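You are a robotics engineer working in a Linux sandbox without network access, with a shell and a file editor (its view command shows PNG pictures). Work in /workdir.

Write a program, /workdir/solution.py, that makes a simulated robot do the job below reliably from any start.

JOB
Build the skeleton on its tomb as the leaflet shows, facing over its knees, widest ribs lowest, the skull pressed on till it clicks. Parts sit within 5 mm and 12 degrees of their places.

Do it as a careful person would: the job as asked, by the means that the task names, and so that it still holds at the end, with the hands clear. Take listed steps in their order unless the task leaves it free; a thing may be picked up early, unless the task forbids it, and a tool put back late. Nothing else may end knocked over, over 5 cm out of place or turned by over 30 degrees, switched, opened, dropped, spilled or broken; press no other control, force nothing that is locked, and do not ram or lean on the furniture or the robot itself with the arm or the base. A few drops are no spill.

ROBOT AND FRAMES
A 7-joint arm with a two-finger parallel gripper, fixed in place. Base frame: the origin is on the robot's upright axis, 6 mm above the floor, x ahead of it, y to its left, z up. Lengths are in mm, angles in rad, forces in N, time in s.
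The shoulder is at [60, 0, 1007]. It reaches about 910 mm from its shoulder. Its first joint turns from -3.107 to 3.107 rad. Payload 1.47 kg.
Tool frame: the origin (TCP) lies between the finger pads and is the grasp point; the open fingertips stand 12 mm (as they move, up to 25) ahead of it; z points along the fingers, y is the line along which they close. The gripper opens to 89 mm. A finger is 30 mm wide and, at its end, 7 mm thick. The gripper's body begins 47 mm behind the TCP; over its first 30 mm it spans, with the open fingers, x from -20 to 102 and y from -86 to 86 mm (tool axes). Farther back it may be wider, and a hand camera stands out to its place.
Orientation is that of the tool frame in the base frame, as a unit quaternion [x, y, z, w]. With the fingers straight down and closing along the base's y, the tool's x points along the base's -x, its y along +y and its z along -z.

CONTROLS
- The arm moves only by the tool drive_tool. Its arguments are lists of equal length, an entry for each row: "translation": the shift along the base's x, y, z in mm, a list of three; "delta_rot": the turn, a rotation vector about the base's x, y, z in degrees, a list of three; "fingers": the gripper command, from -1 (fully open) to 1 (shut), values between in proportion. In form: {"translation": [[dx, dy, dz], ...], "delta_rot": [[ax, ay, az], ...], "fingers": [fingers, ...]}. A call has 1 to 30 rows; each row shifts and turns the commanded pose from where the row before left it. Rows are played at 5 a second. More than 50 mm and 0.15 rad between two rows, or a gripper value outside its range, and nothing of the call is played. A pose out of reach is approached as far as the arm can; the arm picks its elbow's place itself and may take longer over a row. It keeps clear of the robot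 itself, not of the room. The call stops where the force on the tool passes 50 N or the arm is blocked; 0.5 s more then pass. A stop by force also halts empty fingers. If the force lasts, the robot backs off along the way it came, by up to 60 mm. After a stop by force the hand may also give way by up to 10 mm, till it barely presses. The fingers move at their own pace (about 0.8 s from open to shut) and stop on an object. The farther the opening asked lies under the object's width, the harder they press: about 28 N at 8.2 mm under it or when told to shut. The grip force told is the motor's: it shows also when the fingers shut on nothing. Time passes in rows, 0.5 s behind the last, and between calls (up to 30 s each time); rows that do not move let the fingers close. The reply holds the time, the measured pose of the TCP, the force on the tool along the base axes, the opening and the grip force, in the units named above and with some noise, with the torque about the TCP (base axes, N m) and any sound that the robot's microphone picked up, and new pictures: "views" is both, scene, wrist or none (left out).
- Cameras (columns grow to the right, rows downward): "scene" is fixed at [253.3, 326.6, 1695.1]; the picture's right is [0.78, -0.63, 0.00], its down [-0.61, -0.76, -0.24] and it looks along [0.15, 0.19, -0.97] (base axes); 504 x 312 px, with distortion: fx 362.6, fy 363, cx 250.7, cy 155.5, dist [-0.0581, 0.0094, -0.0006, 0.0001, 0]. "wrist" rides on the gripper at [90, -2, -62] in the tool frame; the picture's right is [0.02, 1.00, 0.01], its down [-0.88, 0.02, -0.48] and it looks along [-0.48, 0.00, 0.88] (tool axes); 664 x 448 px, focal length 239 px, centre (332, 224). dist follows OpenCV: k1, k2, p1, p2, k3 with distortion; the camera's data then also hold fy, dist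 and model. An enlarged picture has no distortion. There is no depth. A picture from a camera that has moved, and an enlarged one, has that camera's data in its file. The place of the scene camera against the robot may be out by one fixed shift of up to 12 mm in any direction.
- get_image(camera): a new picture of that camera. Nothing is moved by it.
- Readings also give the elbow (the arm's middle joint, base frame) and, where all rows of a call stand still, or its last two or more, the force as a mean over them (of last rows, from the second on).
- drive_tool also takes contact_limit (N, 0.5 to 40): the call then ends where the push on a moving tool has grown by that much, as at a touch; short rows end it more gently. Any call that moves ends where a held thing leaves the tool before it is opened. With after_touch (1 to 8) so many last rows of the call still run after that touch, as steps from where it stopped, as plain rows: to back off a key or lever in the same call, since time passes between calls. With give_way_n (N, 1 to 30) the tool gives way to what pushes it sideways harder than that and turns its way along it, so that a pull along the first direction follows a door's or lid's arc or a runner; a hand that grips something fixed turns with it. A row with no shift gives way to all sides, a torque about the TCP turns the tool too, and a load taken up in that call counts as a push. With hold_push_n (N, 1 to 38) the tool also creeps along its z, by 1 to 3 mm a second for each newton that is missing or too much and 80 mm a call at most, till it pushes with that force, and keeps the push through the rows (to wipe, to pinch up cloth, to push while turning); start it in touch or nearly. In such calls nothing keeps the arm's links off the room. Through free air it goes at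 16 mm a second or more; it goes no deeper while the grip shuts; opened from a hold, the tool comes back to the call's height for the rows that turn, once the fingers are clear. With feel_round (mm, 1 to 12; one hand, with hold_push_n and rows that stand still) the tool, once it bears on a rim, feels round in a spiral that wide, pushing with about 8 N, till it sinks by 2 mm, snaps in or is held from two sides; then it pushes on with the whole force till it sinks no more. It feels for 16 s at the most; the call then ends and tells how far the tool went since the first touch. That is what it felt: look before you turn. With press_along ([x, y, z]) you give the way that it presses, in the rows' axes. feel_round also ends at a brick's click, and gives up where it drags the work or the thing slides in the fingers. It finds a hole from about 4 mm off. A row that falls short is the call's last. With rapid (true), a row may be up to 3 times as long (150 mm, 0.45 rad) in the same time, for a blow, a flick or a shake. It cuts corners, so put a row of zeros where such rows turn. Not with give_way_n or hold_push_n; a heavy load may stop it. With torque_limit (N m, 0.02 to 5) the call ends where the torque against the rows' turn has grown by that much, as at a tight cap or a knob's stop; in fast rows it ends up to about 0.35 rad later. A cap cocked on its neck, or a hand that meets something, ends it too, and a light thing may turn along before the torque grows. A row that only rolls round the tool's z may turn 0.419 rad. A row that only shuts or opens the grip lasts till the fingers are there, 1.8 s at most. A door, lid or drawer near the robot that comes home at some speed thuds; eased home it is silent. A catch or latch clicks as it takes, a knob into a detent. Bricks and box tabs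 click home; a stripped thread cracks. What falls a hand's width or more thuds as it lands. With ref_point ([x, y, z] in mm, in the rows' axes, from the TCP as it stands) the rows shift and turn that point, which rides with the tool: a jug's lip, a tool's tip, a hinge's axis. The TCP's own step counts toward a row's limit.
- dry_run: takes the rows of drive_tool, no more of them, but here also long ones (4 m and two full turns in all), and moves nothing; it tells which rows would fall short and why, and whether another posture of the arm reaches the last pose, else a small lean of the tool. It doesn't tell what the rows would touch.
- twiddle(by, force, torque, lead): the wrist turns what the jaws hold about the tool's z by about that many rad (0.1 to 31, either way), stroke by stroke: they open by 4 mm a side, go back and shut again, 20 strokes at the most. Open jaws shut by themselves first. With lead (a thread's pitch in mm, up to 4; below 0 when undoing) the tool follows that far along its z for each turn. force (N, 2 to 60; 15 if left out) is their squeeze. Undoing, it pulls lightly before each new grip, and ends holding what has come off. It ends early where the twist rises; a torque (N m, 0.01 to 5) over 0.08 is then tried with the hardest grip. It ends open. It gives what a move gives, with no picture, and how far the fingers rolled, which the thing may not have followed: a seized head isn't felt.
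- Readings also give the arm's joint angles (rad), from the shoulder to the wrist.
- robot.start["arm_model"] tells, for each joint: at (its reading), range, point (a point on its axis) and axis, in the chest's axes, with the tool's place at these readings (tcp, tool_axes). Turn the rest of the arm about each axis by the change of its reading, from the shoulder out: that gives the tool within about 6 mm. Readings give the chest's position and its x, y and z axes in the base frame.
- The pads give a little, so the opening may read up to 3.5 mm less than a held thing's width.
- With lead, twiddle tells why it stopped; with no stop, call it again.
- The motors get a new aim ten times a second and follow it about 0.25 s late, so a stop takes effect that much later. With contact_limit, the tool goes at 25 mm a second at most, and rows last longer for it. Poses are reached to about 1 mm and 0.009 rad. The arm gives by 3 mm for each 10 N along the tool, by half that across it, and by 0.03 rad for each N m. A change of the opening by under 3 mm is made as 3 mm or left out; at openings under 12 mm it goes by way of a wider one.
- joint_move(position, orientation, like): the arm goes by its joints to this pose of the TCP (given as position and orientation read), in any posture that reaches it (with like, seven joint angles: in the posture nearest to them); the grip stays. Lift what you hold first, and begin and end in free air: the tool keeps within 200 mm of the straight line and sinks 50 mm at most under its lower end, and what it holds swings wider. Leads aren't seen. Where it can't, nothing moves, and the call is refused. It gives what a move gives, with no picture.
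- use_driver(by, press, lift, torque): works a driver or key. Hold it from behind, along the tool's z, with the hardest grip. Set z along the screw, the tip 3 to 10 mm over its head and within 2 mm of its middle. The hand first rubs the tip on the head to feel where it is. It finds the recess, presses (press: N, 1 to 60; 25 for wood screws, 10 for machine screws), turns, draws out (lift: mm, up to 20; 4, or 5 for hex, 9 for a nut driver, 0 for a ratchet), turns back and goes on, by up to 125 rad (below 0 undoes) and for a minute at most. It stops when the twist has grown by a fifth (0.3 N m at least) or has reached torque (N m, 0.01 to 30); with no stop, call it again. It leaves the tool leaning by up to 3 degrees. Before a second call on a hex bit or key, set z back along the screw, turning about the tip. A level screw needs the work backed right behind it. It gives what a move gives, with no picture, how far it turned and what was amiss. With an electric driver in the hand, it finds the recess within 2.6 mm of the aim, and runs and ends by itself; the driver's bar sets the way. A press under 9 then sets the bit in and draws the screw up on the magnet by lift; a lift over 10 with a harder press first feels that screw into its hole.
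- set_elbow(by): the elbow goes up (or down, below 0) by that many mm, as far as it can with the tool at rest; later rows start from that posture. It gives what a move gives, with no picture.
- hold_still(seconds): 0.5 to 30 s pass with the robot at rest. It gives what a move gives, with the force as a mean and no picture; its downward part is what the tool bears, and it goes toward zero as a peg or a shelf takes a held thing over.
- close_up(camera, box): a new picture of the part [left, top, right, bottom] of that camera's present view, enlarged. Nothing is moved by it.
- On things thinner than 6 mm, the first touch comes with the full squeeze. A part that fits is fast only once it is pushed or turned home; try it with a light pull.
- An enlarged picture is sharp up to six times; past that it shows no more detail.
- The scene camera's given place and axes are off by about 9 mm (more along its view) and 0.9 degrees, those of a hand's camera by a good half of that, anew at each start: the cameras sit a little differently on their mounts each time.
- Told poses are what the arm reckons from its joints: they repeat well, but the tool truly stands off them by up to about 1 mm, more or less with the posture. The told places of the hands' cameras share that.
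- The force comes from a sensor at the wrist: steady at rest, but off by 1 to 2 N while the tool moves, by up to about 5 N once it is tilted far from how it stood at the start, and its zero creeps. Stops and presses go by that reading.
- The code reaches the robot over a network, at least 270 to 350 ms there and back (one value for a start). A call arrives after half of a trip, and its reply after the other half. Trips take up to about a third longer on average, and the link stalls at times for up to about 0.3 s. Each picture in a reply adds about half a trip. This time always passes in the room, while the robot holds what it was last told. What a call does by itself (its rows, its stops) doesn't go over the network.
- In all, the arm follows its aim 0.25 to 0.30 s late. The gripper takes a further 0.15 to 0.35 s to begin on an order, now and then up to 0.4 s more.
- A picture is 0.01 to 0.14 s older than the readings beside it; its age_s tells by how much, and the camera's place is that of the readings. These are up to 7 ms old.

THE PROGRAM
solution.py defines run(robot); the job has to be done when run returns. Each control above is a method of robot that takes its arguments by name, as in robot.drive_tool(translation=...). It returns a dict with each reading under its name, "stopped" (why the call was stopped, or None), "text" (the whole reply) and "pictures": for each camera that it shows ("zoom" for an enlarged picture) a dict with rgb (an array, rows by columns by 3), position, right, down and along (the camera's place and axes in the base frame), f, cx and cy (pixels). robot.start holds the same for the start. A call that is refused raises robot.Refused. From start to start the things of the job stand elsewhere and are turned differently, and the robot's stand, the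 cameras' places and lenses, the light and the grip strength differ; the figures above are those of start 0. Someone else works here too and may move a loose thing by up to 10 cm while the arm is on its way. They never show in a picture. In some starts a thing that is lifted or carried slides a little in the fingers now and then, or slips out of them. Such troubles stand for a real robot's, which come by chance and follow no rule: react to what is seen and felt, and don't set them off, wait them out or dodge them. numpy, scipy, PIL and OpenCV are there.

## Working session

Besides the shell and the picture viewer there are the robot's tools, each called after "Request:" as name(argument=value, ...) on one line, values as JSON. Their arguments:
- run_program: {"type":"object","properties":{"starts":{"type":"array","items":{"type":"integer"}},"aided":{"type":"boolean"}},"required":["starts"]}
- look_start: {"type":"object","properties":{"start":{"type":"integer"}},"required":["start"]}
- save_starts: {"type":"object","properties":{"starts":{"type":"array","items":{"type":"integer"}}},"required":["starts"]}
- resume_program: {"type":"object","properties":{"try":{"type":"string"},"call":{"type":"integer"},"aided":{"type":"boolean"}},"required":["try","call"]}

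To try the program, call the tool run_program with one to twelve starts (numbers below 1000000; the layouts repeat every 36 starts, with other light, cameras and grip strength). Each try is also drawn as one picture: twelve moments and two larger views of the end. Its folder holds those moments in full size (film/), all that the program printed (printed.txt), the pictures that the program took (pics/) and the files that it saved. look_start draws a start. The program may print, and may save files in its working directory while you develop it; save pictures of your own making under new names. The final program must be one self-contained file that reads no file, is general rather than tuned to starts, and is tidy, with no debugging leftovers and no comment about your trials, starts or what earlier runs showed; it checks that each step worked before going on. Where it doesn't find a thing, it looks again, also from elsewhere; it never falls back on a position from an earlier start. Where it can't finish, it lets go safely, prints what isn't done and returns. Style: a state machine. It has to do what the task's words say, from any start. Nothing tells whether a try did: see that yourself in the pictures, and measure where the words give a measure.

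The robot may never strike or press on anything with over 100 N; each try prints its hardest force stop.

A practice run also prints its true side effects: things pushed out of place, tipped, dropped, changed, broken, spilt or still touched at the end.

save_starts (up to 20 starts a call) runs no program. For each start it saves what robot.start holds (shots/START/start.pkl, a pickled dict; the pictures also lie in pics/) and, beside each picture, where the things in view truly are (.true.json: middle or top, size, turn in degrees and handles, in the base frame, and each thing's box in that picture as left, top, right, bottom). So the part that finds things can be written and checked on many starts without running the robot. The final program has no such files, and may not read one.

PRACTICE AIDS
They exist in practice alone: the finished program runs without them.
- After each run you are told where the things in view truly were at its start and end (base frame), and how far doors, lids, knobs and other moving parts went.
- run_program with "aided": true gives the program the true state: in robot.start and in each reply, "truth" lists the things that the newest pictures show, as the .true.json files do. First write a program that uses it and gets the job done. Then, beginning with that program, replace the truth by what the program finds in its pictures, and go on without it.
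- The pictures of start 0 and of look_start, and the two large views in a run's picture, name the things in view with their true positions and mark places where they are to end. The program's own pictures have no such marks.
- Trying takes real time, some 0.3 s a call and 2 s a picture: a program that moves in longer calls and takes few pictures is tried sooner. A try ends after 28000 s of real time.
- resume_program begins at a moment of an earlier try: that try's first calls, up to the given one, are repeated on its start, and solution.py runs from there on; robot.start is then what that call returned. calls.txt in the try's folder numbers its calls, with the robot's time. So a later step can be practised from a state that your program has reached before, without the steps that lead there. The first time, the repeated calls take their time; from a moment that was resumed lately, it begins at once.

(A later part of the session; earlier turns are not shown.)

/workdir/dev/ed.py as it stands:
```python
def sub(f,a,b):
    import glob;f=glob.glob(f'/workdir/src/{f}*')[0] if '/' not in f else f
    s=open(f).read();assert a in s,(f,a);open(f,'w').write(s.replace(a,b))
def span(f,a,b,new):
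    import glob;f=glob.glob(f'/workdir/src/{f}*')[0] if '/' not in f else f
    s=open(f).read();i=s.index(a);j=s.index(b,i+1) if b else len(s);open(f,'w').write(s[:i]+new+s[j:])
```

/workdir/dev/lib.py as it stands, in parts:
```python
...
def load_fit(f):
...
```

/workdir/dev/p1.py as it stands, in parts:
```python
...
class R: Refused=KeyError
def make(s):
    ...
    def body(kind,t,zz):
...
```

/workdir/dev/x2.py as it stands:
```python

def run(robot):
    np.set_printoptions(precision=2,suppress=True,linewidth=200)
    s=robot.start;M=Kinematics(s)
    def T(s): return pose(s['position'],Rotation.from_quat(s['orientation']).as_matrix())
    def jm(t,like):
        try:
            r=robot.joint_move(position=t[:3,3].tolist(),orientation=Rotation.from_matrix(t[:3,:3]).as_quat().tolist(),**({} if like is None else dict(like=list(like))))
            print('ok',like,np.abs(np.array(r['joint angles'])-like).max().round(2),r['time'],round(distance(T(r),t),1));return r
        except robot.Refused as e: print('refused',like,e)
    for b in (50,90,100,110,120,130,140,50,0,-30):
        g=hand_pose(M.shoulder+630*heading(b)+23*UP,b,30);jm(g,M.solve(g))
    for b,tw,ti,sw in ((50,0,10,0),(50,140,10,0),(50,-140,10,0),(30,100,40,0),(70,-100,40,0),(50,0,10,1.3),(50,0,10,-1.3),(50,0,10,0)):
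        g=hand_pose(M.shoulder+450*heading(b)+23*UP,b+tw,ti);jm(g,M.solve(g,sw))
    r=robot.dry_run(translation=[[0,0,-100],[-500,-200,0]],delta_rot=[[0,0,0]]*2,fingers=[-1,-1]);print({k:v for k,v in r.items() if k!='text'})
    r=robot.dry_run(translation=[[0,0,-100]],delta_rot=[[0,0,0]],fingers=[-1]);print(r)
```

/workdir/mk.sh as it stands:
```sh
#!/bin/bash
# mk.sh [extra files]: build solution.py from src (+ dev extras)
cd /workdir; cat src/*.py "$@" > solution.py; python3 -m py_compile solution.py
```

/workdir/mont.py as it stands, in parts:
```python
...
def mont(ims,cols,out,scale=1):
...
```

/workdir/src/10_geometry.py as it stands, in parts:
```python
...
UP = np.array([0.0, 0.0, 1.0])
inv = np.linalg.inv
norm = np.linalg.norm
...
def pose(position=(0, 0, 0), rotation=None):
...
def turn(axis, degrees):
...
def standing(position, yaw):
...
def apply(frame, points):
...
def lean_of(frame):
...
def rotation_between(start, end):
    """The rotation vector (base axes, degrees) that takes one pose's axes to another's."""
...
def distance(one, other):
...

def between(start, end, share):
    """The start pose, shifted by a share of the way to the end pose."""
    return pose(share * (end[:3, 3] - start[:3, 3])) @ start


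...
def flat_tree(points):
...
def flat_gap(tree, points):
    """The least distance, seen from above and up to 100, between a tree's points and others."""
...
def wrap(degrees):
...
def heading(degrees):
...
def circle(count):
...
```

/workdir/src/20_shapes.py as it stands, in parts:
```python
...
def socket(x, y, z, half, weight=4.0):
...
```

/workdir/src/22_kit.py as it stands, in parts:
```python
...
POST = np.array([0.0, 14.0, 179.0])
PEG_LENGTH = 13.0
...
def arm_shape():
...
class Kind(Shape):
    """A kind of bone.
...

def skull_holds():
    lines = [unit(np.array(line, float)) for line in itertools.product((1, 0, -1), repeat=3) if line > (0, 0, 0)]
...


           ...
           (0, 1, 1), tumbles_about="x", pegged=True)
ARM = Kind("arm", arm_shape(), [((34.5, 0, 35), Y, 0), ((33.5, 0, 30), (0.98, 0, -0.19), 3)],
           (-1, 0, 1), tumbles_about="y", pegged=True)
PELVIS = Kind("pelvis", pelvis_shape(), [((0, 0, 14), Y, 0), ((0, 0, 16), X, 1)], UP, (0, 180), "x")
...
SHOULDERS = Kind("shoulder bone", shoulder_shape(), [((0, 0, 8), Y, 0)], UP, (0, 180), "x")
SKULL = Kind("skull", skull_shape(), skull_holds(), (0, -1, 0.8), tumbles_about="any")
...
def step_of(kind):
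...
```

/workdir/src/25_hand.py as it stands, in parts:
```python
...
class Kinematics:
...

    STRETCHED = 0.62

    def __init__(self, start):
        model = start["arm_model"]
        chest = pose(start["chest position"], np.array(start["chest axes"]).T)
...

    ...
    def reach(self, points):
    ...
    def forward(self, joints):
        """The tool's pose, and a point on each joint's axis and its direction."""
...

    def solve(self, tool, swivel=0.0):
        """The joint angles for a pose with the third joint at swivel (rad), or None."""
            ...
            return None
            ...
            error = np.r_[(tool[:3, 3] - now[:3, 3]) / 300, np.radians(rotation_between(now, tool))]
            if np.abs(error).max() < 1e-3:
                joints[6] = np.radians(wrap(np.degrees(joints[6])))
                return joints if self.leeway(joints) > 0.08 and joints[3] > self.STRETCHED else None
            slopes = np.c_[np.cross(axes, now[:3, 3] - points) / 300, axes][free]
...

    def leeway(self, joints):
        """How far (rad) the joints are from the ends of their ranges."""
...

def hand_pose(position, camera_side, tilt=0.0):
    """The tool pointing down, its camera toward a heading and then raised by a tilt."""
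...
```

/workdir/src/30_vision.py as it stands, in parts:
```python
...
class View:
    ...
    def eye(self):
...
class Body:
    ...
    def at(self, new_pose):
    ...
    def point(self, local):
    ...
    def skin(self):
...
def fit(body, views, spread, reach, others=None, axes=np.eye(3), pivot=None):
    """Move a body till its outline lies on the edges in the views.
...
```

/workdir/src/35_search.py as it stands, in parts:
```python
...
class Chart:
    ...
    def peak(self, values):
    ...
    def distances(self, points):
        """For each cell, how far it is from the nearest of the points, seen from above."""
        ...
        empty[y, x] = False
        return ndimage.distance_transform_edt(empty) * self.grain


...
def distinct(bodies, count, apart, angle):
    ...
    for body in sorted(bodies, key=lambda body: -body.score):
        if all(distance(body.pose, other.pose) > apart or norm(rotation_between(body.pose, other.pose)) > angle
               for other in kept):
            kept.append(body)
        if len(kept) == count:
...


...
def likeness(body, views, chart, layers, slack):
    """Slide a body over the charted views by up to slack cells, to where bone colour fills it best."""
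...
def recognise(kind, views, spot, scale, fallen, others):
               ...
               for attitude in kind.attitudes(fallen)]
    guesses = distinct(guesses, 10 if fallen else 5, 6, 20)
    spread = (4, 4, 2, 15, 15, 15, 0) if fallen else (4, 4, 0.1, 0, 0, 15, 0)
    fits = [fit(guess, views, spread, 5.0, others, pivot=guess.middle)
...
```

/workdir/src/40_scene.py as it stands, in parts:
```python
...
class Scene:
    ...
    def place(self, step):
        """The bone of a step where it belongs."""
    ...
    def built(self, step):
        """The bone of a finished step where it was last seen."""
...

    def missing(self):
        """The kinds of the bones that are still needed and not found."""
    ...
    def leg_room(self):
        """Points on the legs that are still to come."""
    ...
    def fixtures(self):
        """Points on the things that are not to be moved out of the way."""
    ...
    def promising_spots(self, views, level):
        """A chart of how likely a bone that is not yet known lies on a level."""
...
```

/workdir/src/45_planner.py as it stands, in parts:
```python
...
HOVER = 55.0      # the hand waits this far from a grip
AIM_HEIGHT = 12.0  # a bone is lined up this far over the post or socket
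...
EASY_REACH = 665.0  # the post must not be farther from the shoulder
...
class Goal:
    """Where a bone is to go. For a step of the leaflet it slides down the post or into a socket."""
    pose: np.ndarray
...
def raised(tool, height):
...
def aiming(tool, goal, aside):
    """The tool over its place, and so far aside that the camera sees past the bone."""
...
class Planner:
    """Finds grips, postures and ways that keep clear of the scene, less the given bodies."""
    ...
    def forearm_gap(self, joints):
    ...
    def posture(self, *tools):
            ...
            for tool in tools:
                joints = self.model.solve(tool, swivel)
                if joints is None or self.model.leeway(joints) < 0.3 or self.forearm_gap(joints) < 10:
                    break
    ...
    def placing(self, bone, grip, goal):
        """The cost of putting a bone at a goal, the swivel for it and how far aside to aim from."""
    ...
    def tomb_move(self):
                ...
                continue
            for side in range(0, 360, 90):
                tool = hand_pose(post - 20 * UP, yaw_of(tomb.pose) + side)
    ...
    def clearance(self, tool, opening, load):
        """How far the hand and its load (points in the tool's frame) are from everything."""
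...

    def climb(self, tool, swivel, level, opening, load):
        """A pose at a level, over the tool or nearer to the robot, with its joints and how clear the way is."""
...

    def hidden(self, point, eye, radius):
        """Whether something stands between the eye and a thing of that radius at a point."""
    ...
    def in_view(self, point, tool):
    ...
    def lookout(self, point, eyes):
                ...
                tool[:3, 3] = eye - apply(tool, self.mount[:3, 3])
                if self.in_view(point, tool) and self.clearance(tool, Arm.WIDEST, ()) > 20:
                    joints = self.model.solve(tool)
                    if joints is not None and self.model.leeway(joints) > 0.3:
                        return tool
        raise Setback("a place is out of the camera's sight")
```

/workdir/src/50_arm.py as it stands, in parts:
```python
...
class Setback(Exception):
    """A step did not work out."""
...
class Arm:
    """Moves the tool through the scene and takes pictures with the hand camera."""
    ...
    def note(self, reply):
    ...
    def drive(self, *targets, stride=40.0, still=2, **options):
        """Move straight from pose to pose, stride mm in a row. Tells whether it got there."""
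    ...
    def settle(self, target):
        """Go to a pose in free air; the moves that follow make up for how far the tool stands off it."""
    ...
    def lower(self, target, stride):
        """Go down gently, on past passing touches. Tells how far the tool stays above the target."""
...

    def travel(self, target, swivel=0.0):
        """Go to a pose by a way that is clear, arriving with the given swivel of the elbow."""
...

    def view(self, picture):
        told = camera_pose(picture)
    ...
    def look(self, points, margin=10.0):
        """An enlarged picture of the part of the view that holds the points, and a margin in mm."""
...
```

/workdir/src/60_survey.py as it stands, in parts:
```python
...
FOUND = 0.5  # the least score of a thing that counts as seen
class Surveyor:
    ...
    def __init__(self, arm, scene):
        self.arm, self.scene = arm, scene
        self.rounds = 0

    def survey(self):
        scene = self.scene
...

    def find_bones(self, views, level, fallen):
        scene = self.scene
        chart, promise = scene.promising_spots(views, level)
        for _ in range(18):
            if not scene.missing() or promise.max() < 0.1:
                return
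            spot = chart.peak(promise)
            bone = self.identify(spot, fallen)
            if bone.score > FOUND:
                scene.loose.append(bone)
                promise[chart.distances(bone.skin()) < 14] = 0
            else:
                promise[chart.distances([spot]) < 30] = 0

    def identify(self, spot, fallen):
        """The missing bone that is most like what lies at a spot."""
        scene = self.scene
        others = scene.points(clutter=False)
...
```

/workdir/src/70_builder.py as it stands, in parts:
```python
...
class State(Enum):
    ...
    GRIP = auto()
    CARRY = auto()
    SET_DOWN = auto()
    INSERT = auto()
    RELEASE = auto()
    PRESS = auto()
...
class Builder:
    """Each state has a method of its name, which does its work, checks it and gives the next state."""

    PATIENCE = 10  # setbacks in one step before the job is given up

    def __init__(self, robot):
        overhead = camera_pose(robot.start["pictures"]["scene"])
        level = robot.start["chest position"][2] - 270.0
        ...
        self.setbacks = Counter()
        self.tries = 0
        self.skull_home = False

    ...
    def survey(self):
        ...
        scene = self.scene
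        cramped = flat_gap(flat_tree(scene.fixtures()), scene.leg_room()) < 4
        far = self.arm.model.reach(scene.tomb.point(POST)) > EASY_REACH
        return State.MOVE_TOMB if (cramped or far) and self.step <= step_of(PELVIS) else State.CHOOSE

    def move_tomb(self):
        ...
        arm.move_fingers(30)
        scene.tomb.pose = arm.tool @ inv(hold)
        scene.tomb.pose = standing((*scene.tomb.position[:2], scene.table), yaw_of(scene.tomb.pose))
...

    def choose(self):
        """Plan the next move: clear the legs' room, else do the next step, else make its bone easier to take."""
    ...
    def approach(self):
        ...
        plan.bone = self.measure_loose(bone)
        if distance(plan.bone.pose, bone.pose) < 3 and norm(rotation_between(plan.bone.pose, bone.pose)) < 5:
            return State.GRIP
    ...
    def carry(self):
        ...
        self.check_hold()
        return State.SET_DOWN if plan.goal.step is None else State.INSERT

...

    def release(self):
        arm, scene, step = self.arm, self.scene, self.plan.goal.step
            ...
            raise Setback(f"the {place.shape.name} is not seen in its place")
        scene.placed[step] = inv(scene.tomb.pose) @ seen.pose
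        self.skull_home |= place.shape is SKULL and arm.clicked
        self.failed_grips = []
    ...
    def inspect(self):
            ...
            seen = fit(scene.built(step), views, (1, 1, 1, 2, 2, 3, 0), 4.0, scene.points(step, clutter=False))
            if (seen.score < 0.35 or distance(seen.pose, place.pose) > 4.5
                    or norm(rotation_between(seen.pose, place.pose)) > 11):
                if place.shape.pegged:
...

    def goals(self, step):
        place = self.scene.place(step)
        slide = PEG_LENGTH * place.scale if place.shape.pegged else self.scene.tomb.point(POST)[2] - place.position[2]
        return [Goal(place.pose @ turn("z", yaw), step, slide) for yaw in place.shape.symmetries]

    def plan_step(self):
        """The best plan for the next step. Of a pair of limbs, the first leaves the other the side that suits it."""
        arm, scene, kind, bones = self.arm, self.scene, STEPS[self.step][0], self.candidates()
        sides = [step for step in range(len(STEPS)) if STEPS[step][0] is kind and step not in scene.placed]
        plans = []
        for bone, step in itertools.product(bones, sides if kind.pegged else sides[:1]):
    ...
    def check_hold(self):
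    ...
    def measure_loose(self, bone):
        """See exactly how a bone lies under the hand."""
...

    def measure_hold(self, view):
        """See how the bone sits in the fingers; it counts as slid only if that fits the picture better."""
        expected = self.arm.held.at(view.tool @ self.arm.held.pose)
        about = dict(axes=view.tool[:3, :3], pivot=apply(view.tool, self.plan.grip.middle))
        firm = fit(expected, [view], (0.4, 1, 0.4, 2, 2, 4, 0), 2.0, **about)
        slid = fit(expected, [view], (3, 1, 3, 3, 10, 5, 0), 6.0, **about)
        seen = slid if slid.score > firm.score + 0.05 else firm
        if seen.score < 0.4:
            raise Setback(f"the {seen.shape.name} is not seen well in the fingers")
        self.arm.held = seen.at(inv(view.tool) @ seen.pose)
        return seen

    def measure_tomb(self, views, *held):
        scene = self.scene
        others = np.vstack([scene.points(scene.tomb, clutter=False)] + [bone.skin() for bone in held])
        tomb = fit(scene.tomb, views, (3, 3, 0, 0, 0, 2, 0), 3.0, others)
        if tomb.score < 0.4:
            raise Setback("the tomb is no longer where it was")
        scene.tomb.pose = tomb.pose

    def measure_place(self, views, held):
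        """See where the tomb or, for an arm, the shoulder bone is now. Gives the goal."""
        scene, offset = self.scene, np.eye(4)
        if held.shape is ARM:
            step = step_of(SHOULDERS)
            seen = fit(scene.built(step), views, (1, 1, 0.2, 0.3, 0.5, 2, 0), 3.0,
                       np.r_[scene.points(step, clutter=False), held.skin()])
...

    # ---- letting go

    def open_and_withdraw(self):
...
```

View /workdir/tmp/m.png

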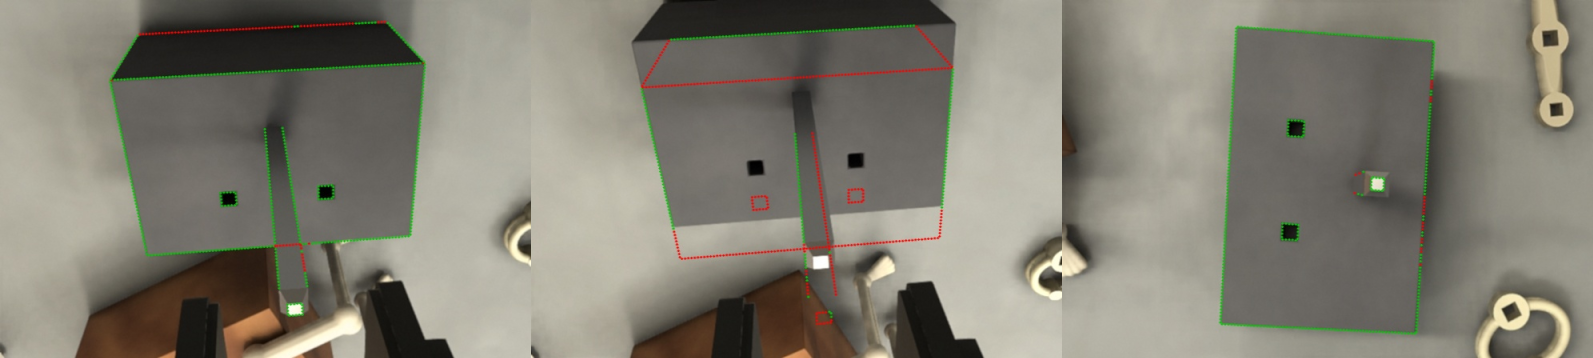

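```bash
cd /workdir/dev && cat > e.py <<'EOF'
from ed import *
sub('10','''def between(start''','''def alike(one, other, apart, angle):
    return distance(one, other) < apart and norm(rotation_between(one, other)) < angle


def between(start''')
sub('35','''        if all(distance(body.pose, other.pose) > apart or norm(rotation_between(body.pose, other.pose)) > angle
               for other in kept):
''','''        if not any(alike(body.pose, other.pose, apart, angle) for other in kept):
''')
sub('25','''    STRETCHED = 0.62

''','')
span('25','    def solve(','def hand_pose','''    def follow(self, tool, joints):
        """The joint angles for a pose that are near the given ones and have the same third, or None."""
        joints, free = np.array(joints), [0, 1, 3, 4, 5, 6]
        for _ in range(25):
            now, points, axes = self.forward(joints)
            error = np.r_[(tool[:3, 3] - now[:3, 3]) / 300, np.radians(rotation_between(now, tool))]
            if np.abs(error).max() < 1e-3:
                return joints
            slopes = np.c_[np.cross(axes, now[:3, 3] - points) / 300, axes][free]
            step = np.linalg.solve(slopes @ slopes.T + 1e-3 * np.eye(6), slopes @ error)
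            joints[free] += step * min(1.0, 0.5 / np.abs(step).max())
        return None

    def solve(self, tool, swivel=0.0, leeway=0.08):
        """The joint angles for a pose with the third joint at swivel (rad), or None. They keep a leeway (rad)
        to the ends of their ranges, the elbow and the wrist bent, and the hand off the robot's stand."""
        wrist = apply(tool, (0, 0, -247))
        bearing = self.bearing(wrist)
        if norm(wrist - self.shoulder) > 735 or self.reach(wrist) < 190 or self.reach(tool[:3, 3]) < 240:
            return None
        roll = wrap(bearing - np.degrees(np.arctan2(tool[0, 1], -tool[1, 1])))
        joints = self.follow(tool, (np.radians(bearing) - 0.6 * swivel, 0.3 + 0.6 * abs(swivel), swivel,
                                    1.5, -0.8 * swivel, 1.3, np.radians(roll)))
        if joints is None or max(abs(joints[0]), np.radians(abs(bearing))) > 1.85 or joints[3] < 0.62 or joints[5] < 0.42:
            return None
        joints[6] = np.radians(wrap(np.degrees(joints[6])))
        return joints if min((joints - self.low).min(), (self.high - joints).min()) > leeway else None


''')
sub('45','''                joints = self.model.solve(tool, swivel)
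                if joints is None or self.model.leeway(joints) < 0.3 or self.forearm_gap(joints) < 10:''','''                joints = self.model.solve(tool, swivel, 0.3)
                if joints is None or self.forearm_gap(joints) < 10:''')
sub('45','''                if self.in_view(point, tool) and self.clearance(tool, Arm.WIDEST, ()) > 20:
                    joints = self.model.solve(tool)
                    if joints is not None and self.model.leeway(joints) > 0.3:
                        return tool
''','''                if (self.in_view(point, tool) and self.clearance(tool, Arm.WIDEST, ()) > 20
                        and self.model.solve(tool, leeway=0.3) is not None):
                    return tool
''')
span('45','    def climb(','    def hidden(','''    def climb(self, tool, solve, level, opening, load):
        """A pose at a level, over the tool or somewhat off it, with its joints and how clear the way is."""
        for inward in (0, 40, -40, 80, -100, 140, 200):
            top = pose(max(level - tool[2, 3], 0) * UP - inward * heading(self.model.bearing(tool[:3, 3]))) @ tool
            joints = solve(top)
            if joints is not None:
                shares = np.linspace(0, 1, int(distance(tool, top) / 15) + 2)[1:]
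                return top, joints, min(self.clearance(between(tool, top, share), opening, load) for share in shares)
        return None

    def route(self, start, joints, end, swivel, opening, load):
        """The lowest clear way from pose to pose: up, across by the joints, and down.
        Gives the poses and the joints of the part across."""
        best, floor = None, min(start[2, 3], end[2, 3])
        lowest = floor if len(load) else max(floor, self.scene.table + 150)
        for level in np.arange(lowest, max(lowest, self.scene.table + 420) + 1, 35):
            up = self.climb(start, lambda top: self.model.follow(top, joints), level, opening, load)
            down = self.climb(end, lambda top: self.model.solve(top, swivel), level, opening, load)
            if up and down:
                count = int((np.abs(down[1] - up[1]) * (30, 30, 15, 20, 12, 15, 8)).max()) + 2
                steps = np.linspace(up[1], down[1], count)
                tools = [up[0]] + [self.model.forward(step)[0] for step in steps[1:-1]] + [down[0]]
                gap = min(up[2] + 17, down[2] + 17, *(self.forearm_gap(step) + 8 for step in steps),
                          *(self.clearance(tool, opening, load) for tool in tools))
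                if best is None or gap > best[0]:
                    best = gap, tools, steps
                if gap > 18:
                    break
        if best is None:
            raise Setback("the arm has no way there")
        return best[1:]

''')
sub('25','''            if np.abs(error).max() < 1e-3:
                return joints
''','''            if np.abs(error).max() < 1e-3:
                return joints if joints[3] > 0.55 else None
''')
span('50','    def travel(','    def view(','''    def swing(self, tools, joints):
        """Go to the last of the poses by the joints or, where the robot declines that, from pose to pose."""
        try:
            reply = self.note(self.robot.joint_move(
                position=tools[-1][:3, 3].tolist(), like=joints.tolist(),
                orientation=Rotation.from_matrix(tools[-1][:3, :3]).as_quat().tolist()))
        except self.robot.Refused:
            return self.drive(*tools, stride=30, still=0)
        self.aim = self.tool if reply["stopped"] else tools[-1]
        return not reply["stopped"]

    def travel(self, target, swivel=0.0):
        """Go to a pose by a way that is clear, arriving with the given swivel of the elbow."""
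        load = self.held.skin()[::3] if self.held else ()
        opening = max(self.opening, (1 - self.fingers) * self.WIDEST / 2)
        tools, joints = Planner(self, self.scene).route(self.aim, self.joints, target, swivel, opening, load)
        parts = np.array_split(np.arange(1, len(tools)), int(np.ptp(joints[:, :6], axis=0).max() / 1.2) + 1)
        if not (self.drive(tools[0], stride=30, still=0)
                and all(self.swing(tools[part[0]:part[-1] + 1], joints[part[-1]]) for part in parts)
                and self.drive(target, stride=30, still=3)):
            raise Setback("the arm was stopped on its way")
        self.aim = self.tool

''')
# recognition: finer yaw
sub('35','''    guesses = distinct(guesses, 10 if fallen else 5, 6, 20)
''','''    guesses = [likeness(guess.at(standing(guess.middle, yaw) @ pose(-guess.middle) @ guess.pose), views, chart, layers, 3)
               for guess in distinct(guesses, 10 if fallen else 5, 6, 20) for yaw in (-5, 0, 5)]
    guesses = distinct(guesses, 10 if fallen else 5, 6, 20)
''')
sub('60','''        self.rounds = 0
''','''        self.rounds = 0
        self.idle_spots = np.zeros((0, 3))  # where a close look has found no bone
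''')
span('60','    def find_bones(','    def identify(','''    def find_bones(self, views, level, fallen):
        scene = self.scene
        chart, promise = scene.promising_spots(views, level)
        promise[promise < 0.1] = 0
        for _ in range(18):
            if not scene.missing() or not promise.any():
                return
            spot = chart.peak(promise * np.where(chart.distances(self.idle_spots) < 50, 0.25, 1))
            bone = self.identify(spot, fallen)
            if bone.score > FOUND:
                scene.loose.append(bone)
                promise[chart.distances(bone.skin()) < 14] = 0
            else:
                promise[chart.distances([spot]) < 30] = 0
                self.idle_spots = np.r_[self.idle_spots, [spot]]

''')
sub('35','''        return ndimage.distance_transform_edt(empty) * self.grain
''','''        return ndimage.distance_transform_edt(empty) * self.grain + (0 if len(x) else np.inf)
''')
# builder
sub('70','''    CARRY = auto()
''','''    CARRY = auto()
    AIM = auto()
    ADAPT = auto()
''')
sub('70','''        self.tries = 0
        self.skull_home''','''        self.tries = self.tomb_moves = 0
        self.skull_home''')
sub('70','''        cramped = flat_gap(flat_tree(scene.fixtures()), scene.leg_room()) < 4
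        far = self.arm.model.reach(scene.tomb.point(POST)) > EASY_REACH
''','''        cramped = flat_gap(flat_tree(scene.fixtures()), scene.leg_room()) < 4 and self.tomb_moves < 3
        far = self.arm.model.reach(scene.tomb.point(POST)) > EASY_REACH and not self.tomb_moves
''')
span('70','''        scene.tomb.pose = arm.tool @ inv(hold)''','    def choose','''        scene.tomb.pose = move[1] @ inv(hold)
        self.tomb_moves += 1
        arm.drive(raised(arm.aim, HOVER), stride=10)
        return State.SURVEY

''')
sub('45','for side in range(0, 360, 90):','for side in (0, 180, 90, 270):')
sub('70','if distance(plan.bone.pose, bone.pose) < 3 and norm(rotation_between(plan.bone.pose, bone.pose)) < 5:','if alike(plan.bone.pose, bone.pose, 3, 5):')
span('70','''        return State.SET_DOWN if plan''','    def release','''        return State.AIM

    def aim(self):
        """See how the bone sits in the fingers and, in the same picture, where its post or socket is."""
        arm, plan = self.arm, self.plan
        mouth = plan.goal.pose[:3, 3] + (0 if arm.held.shape.pegged else plan.goal.slide) * UP
        close = arm.look(np.r_[apply(arm.tool, arm.held.skin()), mouth + 12 * np.c_[circle(8), np.zeros(8)]], 5)
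        held = self.measure_hold(close)
        if not alike(inv(arm.held.pose), plan.grip.tool, 3, 8):
            return State.ADAPT
        if plan.goal.step is None:
            return State.SET_DOWN
        plan.goal = self.measure_place([close, arm.look(self.scene.tomb.skin())], held)
        return State.INSERT

    def adapt(self):
        """The bone has slid in the fingers: go on if it can still be placed like that."""
        plan = self.plan
        grip = replace(plan.grip, tool=inv(self.arm.held.pose))
        nearly = replace(plan.goal, pose=raised(plan.goal.pose, 3))
        cost, swivel, aside = Planner(self.arm, self.scene).placing(plan.bone, grip, nearly)
        self.tries += 1
        if cost == np.inf or self.tries > self.TRIES:
            raise Setback(f"the {plan.bone.shape.name} has slid too far in the fingers")
        self.plan = replace(plan, grip=grip, place_swivel=swivel, aside=aside)
        return State.CARRY

    def set_down(self):
        arm, plan = self.arm, self.plan
        tool = plan.goal.pose @ inv(arm.held.pose)
        arm.drive(raised(tool, AIM_HEIGHT), stride=10)
        arm.lower(raised(tool, -0.5), stride=2)
        self.open_and_withdraw()
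        self.setbacks[self.step] += 0.7
        self.scene.loose.append(self.measure_loose(plan.bone.at(plan.goal.pose)))
        self.failed_grips = []
        return State.CHOOSE

    def insert(self):
        """Lower the bone home, looking before and after it enters; back off if it does not go."""
        arm, goal, kind = self.arm, self.plan.goal, self.plan.bone.shape
        seat = goal.pose @ inv(arm.held.pose)
        arm.drive(raised(seat, goal.slide + AIM_HEIGHT), stride=10, still=0)
        arm.settle(raised(seat, goal.slide + 6))
        arm.settle(raised(seat, goal.slide + 2.5))
        arm.clicked = False
        home = (self.lined_up(1.6) and arm.lower(raised(seat, goal.slide - 7), stride=1.2) < 3
                and self.lined_up(2.5) and arm.lower(raised(seat, -0.5), stride=4) < (6 if kind is SKULL else 4))
        self.check_hold()
        if home:
            return State.RELEASE
        arm.drive(raised(seat, goal.slide + AIM_HEIGHT), stride=6)
        arm.drive(aiming(seat, goal, self.plan.aside), stride=10, still=3)
        self.check_hold()
        self.tries += 1
        if self.tries > self.TRIES:
            raise Setback(f"the {kind.name} does not go home")
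        return State.AIM

''')
sub('70','''given up

''','''given up
    TRIES = 5      # to place a bone before it is put down and taken anew

''')
span('70','    def measure_hold(','    def measure_tomb','''    def measure_hold(self, view):
        """See how the bone sits in the fingers; it counts as slid only if that fits the picture better."""
        held, middle = self.arm.held, self.plan.grip.middle
        about = dict(axes=view.tool[:3, :3], pivot=apply(view.tool, middle))
        seen = fit(held.at(view.tool @ held.pose), [view], (0.4, 1, 0.4, 2, 2, 4, 0), 2.0, **about)
        slides = itertools.product(((0, 0), (0, 6), (5, 0), (-5, 0), (0, -5), (0, 12)), (0, 12, -12, 25, -25, 40, -40))
        for count, ((x, z), pitch) in enumerate(slides):
            if count and seen.score > 0.75:
                break
            guess = held.at(view.tool @ pose(middle + (x, 0, z)) @ turn("y", pitch) @ pose(-middle) @ held.pose)
            slid = fit(guess, [view], (3, 1, 3, 3, 8, 5, 0), 4.0, **about)
            if slid.score > seen.score + (0.1 if count else 0.05):
                seen = slid
        if seen.score < FOUND:
            raise Setback(f"the {seen.shape.name} is not seen well in the fingers")
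        self.arm.held = seen.at(inv(view.tool) @ seen.pose)
        return seen

    def lined_up(self, within):
        """Whether the held bone is seen upright, with its hole or the tip of its peg on the goal's line."""
        self.check_hold()
        held = self.measure_hold(self.arm.look(apply(self.arm.tool, self.arm.held.skin())))
        entry = held.point((0, 0, -PEG_LENGTH * held.shape.pegged))
        return norm((entry - self.plan.goal.pose[:3, 3])[:2]) < within and lean_of(held.pose) < 10

''')
sub('70','''            if (seen.score < 0.35 or distance(seen.pose, place.pose) > 4.5
                    or norm(rotation_between(seen.pose, place.pose)) > 11):''','''            if seen.score < 0.35 or not alike(seen.pose, place.pose, 4.5, 11):''')
EOF
python3 e.py && cat > t.py <<'EOF'
from lib import *
d=load_fit('/workdir/runs/020_start3/f032.pkl');v=d['views'][0]
class A:pass
B=Builder.__new__(Builder);B.arm=A();B.arm.held=d['body'].at(inv(v.tool)@d['pose']);B.plan=A();B.plan.grip=A();B.plan.grip.middle=apply(inv(v.tool),d['pivot'])
t=time.time();s=B.measure_hold(v);print(s.score,(apply(s.pose@inv(d['pose']),d['pivot'])-d['pivot'])@v.tool[:3,:3],rotation_between(d['pose'],s.pose)@v.tool[:3,:3],time.time()-t)
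EOF
python3 t.py; (timeout 550 python3 p1.py 0 1 2 3 4 5 6 7 8 9 10 11 > ../tmp/a.txt &  timeout 550 python3 p1.py 12 13 14 15 16 17 18 19 20 21 22 23 > ../tmp/b.txt; wait); cat ../tmp/a.txt ../tmp/b.txt
```

```text
0.9075936475253028 [-4.13 -0.64 -1.15] [0.01 2.23 0.03] 1.4943642616271973
0 r619 5/6 5/6 40/10s 40/4 40/4 5/6 0/7 0/7 5/5 10/14 0/11 5/14 27s
1 r475 5/7 5/6 40/9 40/5 NOWAY 15/4 5/7 0/8 5/6 10/14s 0/11 5/14 34s
2 r644 5/4/6s 5/3s 40/12 40/5 35/5 25/6 5/7 0/8 NUDGE NOWAY 0/14 0/11 0/14 27s
3 r486 5/6 5/6 45/11s 40/5 35/5 15/6 5/6 5/6 0/7 0/14 0/11 0/14 20s
4 r632 ASIDE:vert 5/7 5/6 35/9s 40/5 35/5 20/5 5/7 5/7 0/7 0/14 20/11/4 5/14s 73s
5 r576 5/6 5/6 40/8s 40/5 30/5 20/6 5/6 5/6 0/7 0/14 0/11 0/14 27s
6 r577 ASIDE:vert 0/5 0/5 ASIDE:pelv 50/13 40/5 35/5 20/6 5/7 5/7 0/7 10/14 5/11 0/14 31s
7 r438 5/7 5/6 30/7 40/5 ASIDE:vert 40/5 45/5/6 5/7 5/7 5/6 10/14s 0/11 0/14 31s
8 r541 TOMB(28,0,s0.96) 5/6 5/6 40/9/4s 35/4 30/5 5/6 0/7 0/7 0/6 0/14s 0/11 0/14s 40s
9 r452 5/5 5/5 40/9 35/4 25/5 5/6 0/7 5/6 0/6 0/14 0/14 0/14 24s
10 r537 TOMB(46,27,s1.08) 5/7 5/7 50/3/5 40/6 40/6 25/6 5/7 10/6 0/7 5/14 20/11 0/14 39s
11 r554 5/7 5/6 40/12 40/5 35/5 30/6 5/7 5/7 10/4s 5/14s 5/11 0/14 21s
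12 r559 5/5 5/5 40/10 35/4 25/5 5/6 0/7 0/7 0/6 5/14 5/14 0/14 28s
13 r540 ASIDE:shou 5/5 5/5 45/13 35/4 25/5 5/6 0/7 0/7 0/6 0/14 0/11s 0/14 37s
14 r522 5/7 0/5 35/8 40/5 40/5 15/6 5/7 5/7 5/6 0/14 0/8s 0/14 35s
15 r564 5/6 5/5 45/11s 35/4 30/5 5/6 0/7 0/7 0/6 0/14 0/11 0/14 21s
16 r627 5/7 5/6 40/12 40/5 35/5 10/6 5/7 5/6 0/7 0/14 5/11 0/14 25s
17 r501 ASIDE:narr 5/7s 5/7s 40/9 40/5 35/5 30/6 0/8 5/7 0/7 0/14 5/11 0/14 22s
18 r507 ASIDE:wide 0/5 5/6 ASIDE:pelv ASIDE:pelv ASIDE:pelv ASIDE:pelv ASIDE:pelv ASIDE:pelv ASIDE:pelv ASIDE:pelv ASIDE:pelv ASIDE:pelv ASIDE:pelv ASIDE:pelv ASIDE:pelv ASIDE:pelv ASIDE:pelv ASIDE:pelv 124s
19 r467 5/6 5/6 30/6s 40/5 35/5 15/6 15/6 5/6 5/5 0/14 0/11 5/14s 39s
20 r592 5/5 5/5 35/7s 35/4 25/5 5/6 5/6 0/7 0/6 0/14 0/14/6 NOWAY 40s
21 r526 TOMB(36,0,s1.02) 5/6 5/6 35/8 40/5 45/5 20/6 5/7 5/7 0/7 0/14s 0/8s 0/14 35s
22 r568 5/6 0/4 35/9 40/5 35/5 15/5 5/7 5/7 0/7 10/14s 0/11 0/14 20s
23 r472 5/5 5/5 40/10 35/4 30/5 5/6 0/7 0/7 0/6 15/14s 5/11 0/14 17s
```

```bash
cd /workdir/dev && cat > e.py <<'EOF'
from ed import *
sub('22','''ARM = Kind("arm", arm_shape(), [((34.5, 0, 35), Y, 0), ((33.5, 0, 30), (0.98, 0, -0.19), 3)],
           (-1, 0, 1), tumbles_about="y", pegged=True)''','''ARM = Kind("arm", arm_shape(), arm_holds(), (-1, 0, 1), tumbles_about="y", pegged=True)''')
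sub('22','''def skull_holds():''','''def arm_holds():
    by_the_palm = [((36, 0, 46), apply(turn("x", roll), Y), 2 + abs(roll) / 3) for roll in (6, -6, 11, -11, 16, -16)]
    return [((34.5, 0, 35), Y, 0), ((33.5, 0, 30), (0.98, 0, -0.19), 8)] + by_the_palm


def skull_holds():''')
sub('45','''For a step of the leaflet it slides down the post or into a socket."""''','''For a step of the leaflet it slides so far down the post or into a socket."""''')
span('70','    def goals(','    def plan_step','''    def goals(self, step):
        """Where to let go of a step's bone: on its seat or, where the hand cannot get that far, low on the post."""
        scene, place = self.scene, self.scene.place(step)
        if place.shape is ARM:
            place.pose = scene.built(step_of(SHOULDERS)).pose @ inv(scene.place(step_of(SHOULDERS)).pose) @ place.pose
        slide = PEG_LENGTH * place.scale if place.shape.pegged else scene.tomb.point(POST)[2] - place.position[2]
        return [Goal(raised(place.pose, short) @ turn("z", yaw), step, slide - short, 4 + short / 8 if short else 0)
                for yaw in place.shape.symmetries for short in np.arange(0, max(slide - 58, 1), 14)]

''')
span('70','    def measure_place(','    # ---- letting go','''    def measure_seat(self, views, held):
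        """See where the tomb or, for an arm, the shoulder bone is now. Gives how it has moved."""
        scene, step = self.scene, step_of(SHOULDERS)
        if held.shape is not ARM:
            before = scene.tomb.pose
            self.measure_tomb(views, held)
            return scene.tomb.pose @ inv(before)
        before = scene.built(step)
        seen = fit(before, views, (1, 1, 0.2, 0.3, 0.5, 2, 0), 3.0, np.r_[scene.points(step, clutter=False), held.skin()])
        if seen.score < 0.4:
            raise Setback("the shoulder bone is no longer where it was")
        scene.note_placed(step, seen)
        return scene.built(step).pose @ inv(before.pose)

''')
sub('70','''        plan.goal = self.measure_place([close, arm.look(self.scene.tomb.skin())], held)''','''        plan.goal.pose = self.measure_seat([close, arm.look(self.scene.tomb.skin())], held) @ plan.goal.pose''')
sub('70','''        scene.placed[step] = inv(scene.tomb.pose) @ seen.pose
''','''        scene.note_placed(step, seen)
''')
sub('40','''    def missing(''','''    def note_placed(self, step, bone):
        self.placed[step] = inv(self.tomb.pose) @ bone.pose

    def missing(''')
EOF
python3 e.py; grep -h "release shoulder\|measure_place\|release skull\|inspect" ../runs/019_start[05]/log.txt; grep -A3 "GRIP step 1[01]" ../runs/019_start0/log.txt; grep -A22 PRESS ../runs/019_start5/log.txt | cut -c1-150
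cat > t.py <<'EOF'
from p1 import *
def top(B,extra=()):
    S=B.scene;im=np.full((700,700,3),255,np.uint8)
    f=lambda p:(int(p[0]-S.tomb.position[0]+350),int(350-p[1]+S.tomb.position[1]))
    for p in S.points(): cv2.circle(im,f(p),1,(0,0,0))
    for p in S.leg_room(): cv2.circle(im,f(p),1,(0,160,0))
    for p in extra: cv2.circle(im,f(p),4,(0,0,255))
    for r in(400,500,600,720): cv2.circle(im,f((60,0)),r,(200,200,0))
    return im
if __name__=='__main__':
  for s in range(24):
    B=make(s);print(s,[int(B.arm.model.reach(b.point(b.shape.holds[0][0]))) for b in B.scene.loose])
  mont([top(make(s)) for s in (1,2,18,20)],4,'../tmp/m.png',.6)
EOF
cp t.py top.py; python3 top.py
```

```text
   fit#52 release shoulder bone 0.94 d [-0.4  0.1  0.7] r [ 0.4 -0.3 -0. ] 
   fit#57 release skull 0.98 d [-0.3 -0.   3.1] r [-0.3  0.2  0.3] 
   fit#61 measure_place shoulder bone 0.98 d [-0.4  0.4  0.1] r [ 0.2 -0.1  0. ] 
   fit#66 measure_place shoulder bone 0.92 d [0.1 0.5 0.5] r [1.  0.9 0.1] 
   fit#69 inspect leg 0.90 d [-0.1 -0.6 -0.3] r [-0.5 -0.5 -0.3] 
   fit#70 inspect leg 0.82 d [-0.1 -0.6 -0.1] r [-0.7 -0.7  0. ] 
   fit#71 inspect shoulder bone 0.65 d [ 0.5  0.2 -0.2] r [-0.1  0.6  0.9] 
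   fit#72 inspect skull 0.84 d [ 0.4 -0.2 -1.1] r [-0.1 -0.2  0.1] 
   fit#73 inspect arm 0.92 d [0.9 0.1 1.2] r [-2.  -0.9  0.6] 
   fit#74 inspect arm 0.89 d [-0.1  0.  -0.6] r [-0.4 -0.4 -0.1] 
   fit#55 release shoulder bone 0.95 d [ 0.3 -0.2  0.9] r [ 0.1  0.4 -0.4] 
   fit#60 release skull 0.95 d [1.1 0.1 4. ] r [-0.1 -0.4 -0.1] 
   fit#64 measure_place shoulder bone 0.98 d [-0.2  0.5  0.3] r [-0.2 -0.3  0.1] 
   fit#69 measure_place shoulder bone 0.85 d [-0.2  0.1  0.3] r [-1.1 -0.   0.4] 
   fit#72 inspect leg 0.88 d [ 0.4  0.5 -0.5] r [-0.2  0.2 -0. ] 
   fit#73 inspect leg 0.90 d [ 0.3  0.2 -0.5] r [0.1 0.  0.2] 
   fit#74 inspect shoulder bone 0.76 d [-0.2  0.1 -0.6] r [-0.2 -0.3  0.4] 
   fit#75 inspect skull 0.87 d [-0.8  0.1 -1.9] r [-0.1  0.1  0.1] 
   fit#76 inspect arm 0.89 d [-0.1  0.   0.9] r [2.1 0.3 0.3] 
   fit#77 inspect arm 0.89 d [ 0.4 -0.1 -1.1] r [0.4 0.1 0.4] 
[630s c257] GRIP step 10
   drive True err [0.2 0.3 1.1] F [ 0.3  0.2 -0.3] op 20.9
   drive True err [ 0.7 -0.2  1.1] F [ 0.5 -0.5 -0.3] op 9.1
[639s c260] CARRY step 10
--
[666s c275] GRIP step 11
   drive True err [ 0.1  0.  -0.2] F [ 0.2  0.1 -0.3] op 20.5
   drive True err [ 0.   0.1 -0.1] F [ 0.   0.1 -0.2] op 9.1
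[675s c278] CARRY step 11
[637s c247] PRESS step 10
   drive True err [1.1 0.1 2.6] F [-0.8 -1.4  4.3] op 0.0
   KEY c257 heard : snap
[662s c259] CHOOSE step 10
   plan arm w 10.1 mid [ 0.   0.  13.9] lean 3/0 sw 0.0/0.0 aside 15 to 10 cost 1.10 x [-1.  0.  0.]
[662s c259] APPROACH step 10
   fit#61 measure_loose arm 0.98 d [-0.3  0.1  0.1] r [-0.1 -0.2  0.1] 
[668s c261] GRIP step 10
   drive True err [ 0.5 -0.6  0.7] F [-0.1 -0.9 -0.1] op 20.9
   drive True err [ 0.5 -0.6  0.6] F [ 0.1 -0.7 -0. ] op 9.7
[677s c264] CARRY step 10
[686s c267] INSERT step 10
   fit#62 measure_hold arm 0.99 d [0.1 0.1 0. ] r [ 0.  -0.3  0.1] 
   fit#63 measure_hold arm 0.99 d [0.1 0.1 0. ] r [ 0.  -0.7  0.1] 
   fit#64 measure_place shoulder bone 0.98 d [-0.2  0.5  0.3] r [-0.2 -0.3  0.1] 
   drive True err [ 0.4 -0.2 -0.4] F [ 0.1 -0.9 -0.1] op 9.7
   drive True err [ 0.3 -0.1  0.1] F [ 0.1 -0.7 -0.1] op 9.7
[696s c274] RELEASE step 10
   drive True err [ 0.3 -0.1  0.1] F [ 0.1 -0.7  0.1] op 16.4
   fit#65 release arm 0.97 d [ 0.2  0.4 -0.8] r [-5.5 -0.5 -0.1] 
[702s c277] CHOOSE step 11
   plan arm w 10.1 mid [ 0.   0.  10.9] lean 3/0 sw 0.0/0.0 aside 15 to 11 cost 0.44 x [-1.  0.  0.]
[702s c277] APPROACH step 11
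0 [511, 747, 575, 688, 493, 682, 736, 477, 615, 635, 682, 721]
1 [462, 684, 390, 677, 577, 418, 593, 595, 607, 637, 678, 719]
2 [393, 380, 513, 431, 523, 407, 686, 484, 487, 484, 558, 603]
3 [620, 584, 347, 580, 614, 350, 441, 444, 534, 548, 605, 647]
4 [534, 694, 640, 458, 435, 541, 508, 617, 621, 642, 695, 738]
5 [371, 458, 641, 610, 345, 547, 433, 448, 491, 503, 563, 606]
6 [687, 454, 377, 496, 404, 431, 664, 461, 586, 622, 649, 685]
7 [508, 689, 609, 348, 574, 428, 353, 636, 499, 526, 572, 614]
8 [413, 473, 458, 354, 465, 430, 604, 566, 559, 559, 626, 668]
9 [601, 623, 336, 518, 393, 366, 571, 627, 443, 473, 503, 536]
10 [394, 577, 391, 376, 513, 632, 438, 543, 534, 549, 611, 658]
11 [443, 591, 410, 405, 491, 665, 660, 552, 524, 542, 598, 641]
12 [457, 393, 427, 581, 671, 485, 386, 491, 595, 617, 659, 697]
13 [506, 624, 431, 388, 502, 432, 483, 674, 569, 580, 636, 676]
14 [549, 615, 361, 344, 604, 454, 334, 435, 595, 623, 667, 709]
15 [405, 348, 342, 505, 407, 446, 440, 385, 486, 503, 554, 594]
16 [630, 418, 553, 727, 536, 507, 487, 636, 531, 546, 605, 649]
17 [368, 525, 366, 689, 627, 594, 599, 387, 522, 549, 595, 637]
18 [618, 504, 456, 405, 635, 468, 389, 381, 554, 568, 630, 675]
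19 [618, 513, 559, 482, 740, 641, 470, 677, 588, 615, 656, 694]
20 [445, 461, 584, 718, 691, 510, 508, 587, 635, 644, 702, 742]
21 [566, 428, 371, 458, 492, 597, 605, 431, 523, 551, 592, 632]
22 [598, 410, 686, 448, 561, 401, 496, 657, 546, 566, 618, 661]
23 [569, 416, 543, 506, 365, 602, 387, 523, 645, 682, 698, 726]
```

View /workdir/tmp/m.png

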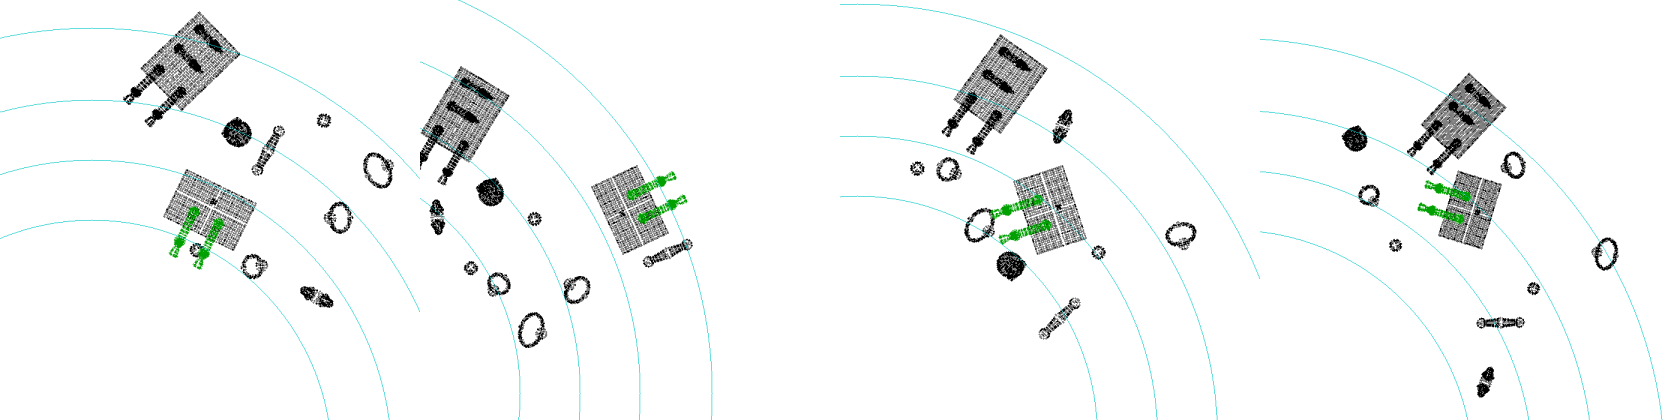

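```bash
cd /workdir && grep -rh -o ".\{80\}of its own.\{120\}" runs/*/printed.txt runs/*/log.txt | head -2; python3 - <<'EOF'
s=open('/workdir/dev/x2.py').read()
import pickle
S=pickle.load(open('/workdir/shots/8/start.pkl','rb'))
open('/workdir/dev/x2.py','w').write('''
def run(robot):
    np.set_printoptions(precision=2,suppress=True)
    robot.start.update(_S0);robot.start['pictures']=robot.get_image(camera='wrist')['pictures']
    A=Arm(robot,None);M=A.model;A.fingers=1.
    def jm(t,like,tag):
        try:
            A.note(robot.joint_move(position=t[:3,3].tolist(),orientation=Rotation.from_matrix(t[:3,:3]).as_quat().tolist(),**({} if like is None else dict(like=list(like)))));A.aim=t
            print(tag,'ok',like,A.joints);return 1
        except robot.Refused as e: print(tag,'refused',A.joints,like)
    jm(raised(A.tool,30),A.joints,'up')
    jm(raised(A.tool,10),None,'up any')
    g=hand_pose((350,300,1040),45,10);q=M.solve(g)
    for j in np.linspace(A.joints,q,8)[1:]:
        print(A.drive(M.forward(j)[0]),j,A.joints)
        if jm(g,q,'go'): break
'''+'_S0='+repr({k:S[k] for k in('arm_model',)})+'\n')
EOF
./mk.sh dev/x2.py
```

```text
(no output)
```

Request:
resume_program(try="019_start8", call=178)

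```text
start 8: the program ran to its end; ended at 460 s after 9 calls; force stops 0; side effects: bones pelvis is still touched; picture: runs/023_start8/film.png
truly, at the start (base frame, mm): stone tomb middle [351.0, 459.0, 834.0], turned -135.0 degrees; pelvis middle [432.0, 181.0, 758.0], turned 113.0 degrees; vertebra middle [476.0, 225.0, 754.0], turned 11.0 degrees; vertebra middle [447.0, 245.0, 754.0], turned -65.0 degrees; wide rib ring middle [314.0, 246.0, 755.0], turned 67.0 degrees; middle rib ring middle [403.0, 318.0, 755.0], turned -14.0 degrees; narrow rib ring middle [186.0, 410.0, 755.0], turned -136.0 degrees; shoulder bone middle [501.0, 413.0, 755.0], turned 55.0 degrees; skeleton leg middle [237.0, 524.0, 791.0], turned -20.0 degrees; skeleton arm middle [280.0, 587.0, 840.0], turned -20.0 degrees; skeleton leg middle [281.0, 509.0, 791.0], turned -20.0 degrees; skeleton arm middle [295.0, 627.0, 840.0], turned -20.0 degrees; skull middle [99.0, 565.0, 771.0], turned -17.0 degrees; limb holder middle [284.0, 585.0, 782.0], turned -20.0 degrees; pumpkin knob middle [213.0, 635.0, 763.0], turned 122.0 degrees; battery candle middle [144.0, 720.0, 783.0], turned 90.0 degrees
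truly, at the end (base frame, mm): stone tomb middle [381.0, 430.0, 834.0], turned -134.0 degrees; pelvis middle [351.0, 300.0, 1019.0], turned 135.0 degrees; vertebra middle [476.0, 225.0, 754.0], turned 11.0 degrees; vertebra middle [447.0, 245.0, 754.0], turned -65.0 degrees; wide rib ring middle [314.0, 246.0, 755.0], turned 67.0 degrees; middle rib ring middle [403.0, 318.0, 755.0], turned -14.0 degrees; narrow rib ring middle [186.0, 410.0, 755.0], turned -136.0 degrees; shoulder bone middle [501.0, 413.0, 755.0], turned 55.0 degrees; skeleton leg middle [363.0, 475.0, 792.0], turned -134.0 degrees; skeleton arm middle [280.0, 587.0, 840.0], turned -20.0 degrees; skeleton leg middle [335.0, 447.0, 792.0], turned -134.0 degrees; skeleton arm middle [295.0, 627.0, 840.0], turned -20.0 degrees; skull middle [99.0, 565.0, 771.0], turned -17.0 degrees; limb holder middle [284.0, 585.0, 782.0], turned -20.0 degrees
up ok [-0.04 -0.04  1.01  2.59  1.71 -0.31 -1.19] [ 0.38 -0.07  0.53  2.43  2.26 -0.35 -1.82]
up any ok None [ 0.4  -0.08  0.48  2.39  2.38 -0.37 -1.97]
True [ 0.46 -0.12  0.41  2.37  2.04 -0.16 -1.69] [ 0.48 -0.1   0.35  2.29  2.38 -0.18 -2.07]
go refused [ 0.48 -0.1   0.35  2.29  2.38 -0.18 -2.07] [ 0.8  -0.35  0.    2.23 -0.    1.09  0.02]
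True [ 0.52 -0.16  0.34  2.34  1.7   0.05 -1.4 ] [ 1.64 -0.18 -0.71  2.3   1.77 -0.12 -1.56]
go refused [ 1.64 -0.18 -0.71  2.3   1.77 -0.12 -1.56] [ 0.8  -0.35  0.    2.23 -0.    1.09  0.02]
True [ 0.57 -0.19  0.28  2.32  1.36  0.26 -1.12] [ 1.47 -0.24 -0.55  2.36  1.11  0.09 -0.96]
go ok [ 0.8  -0.35  0.    2.23 -0.    1.09  0.02] [ 0.78 -0.35  0.02  2.23  0.01  1.09  0.01]
```

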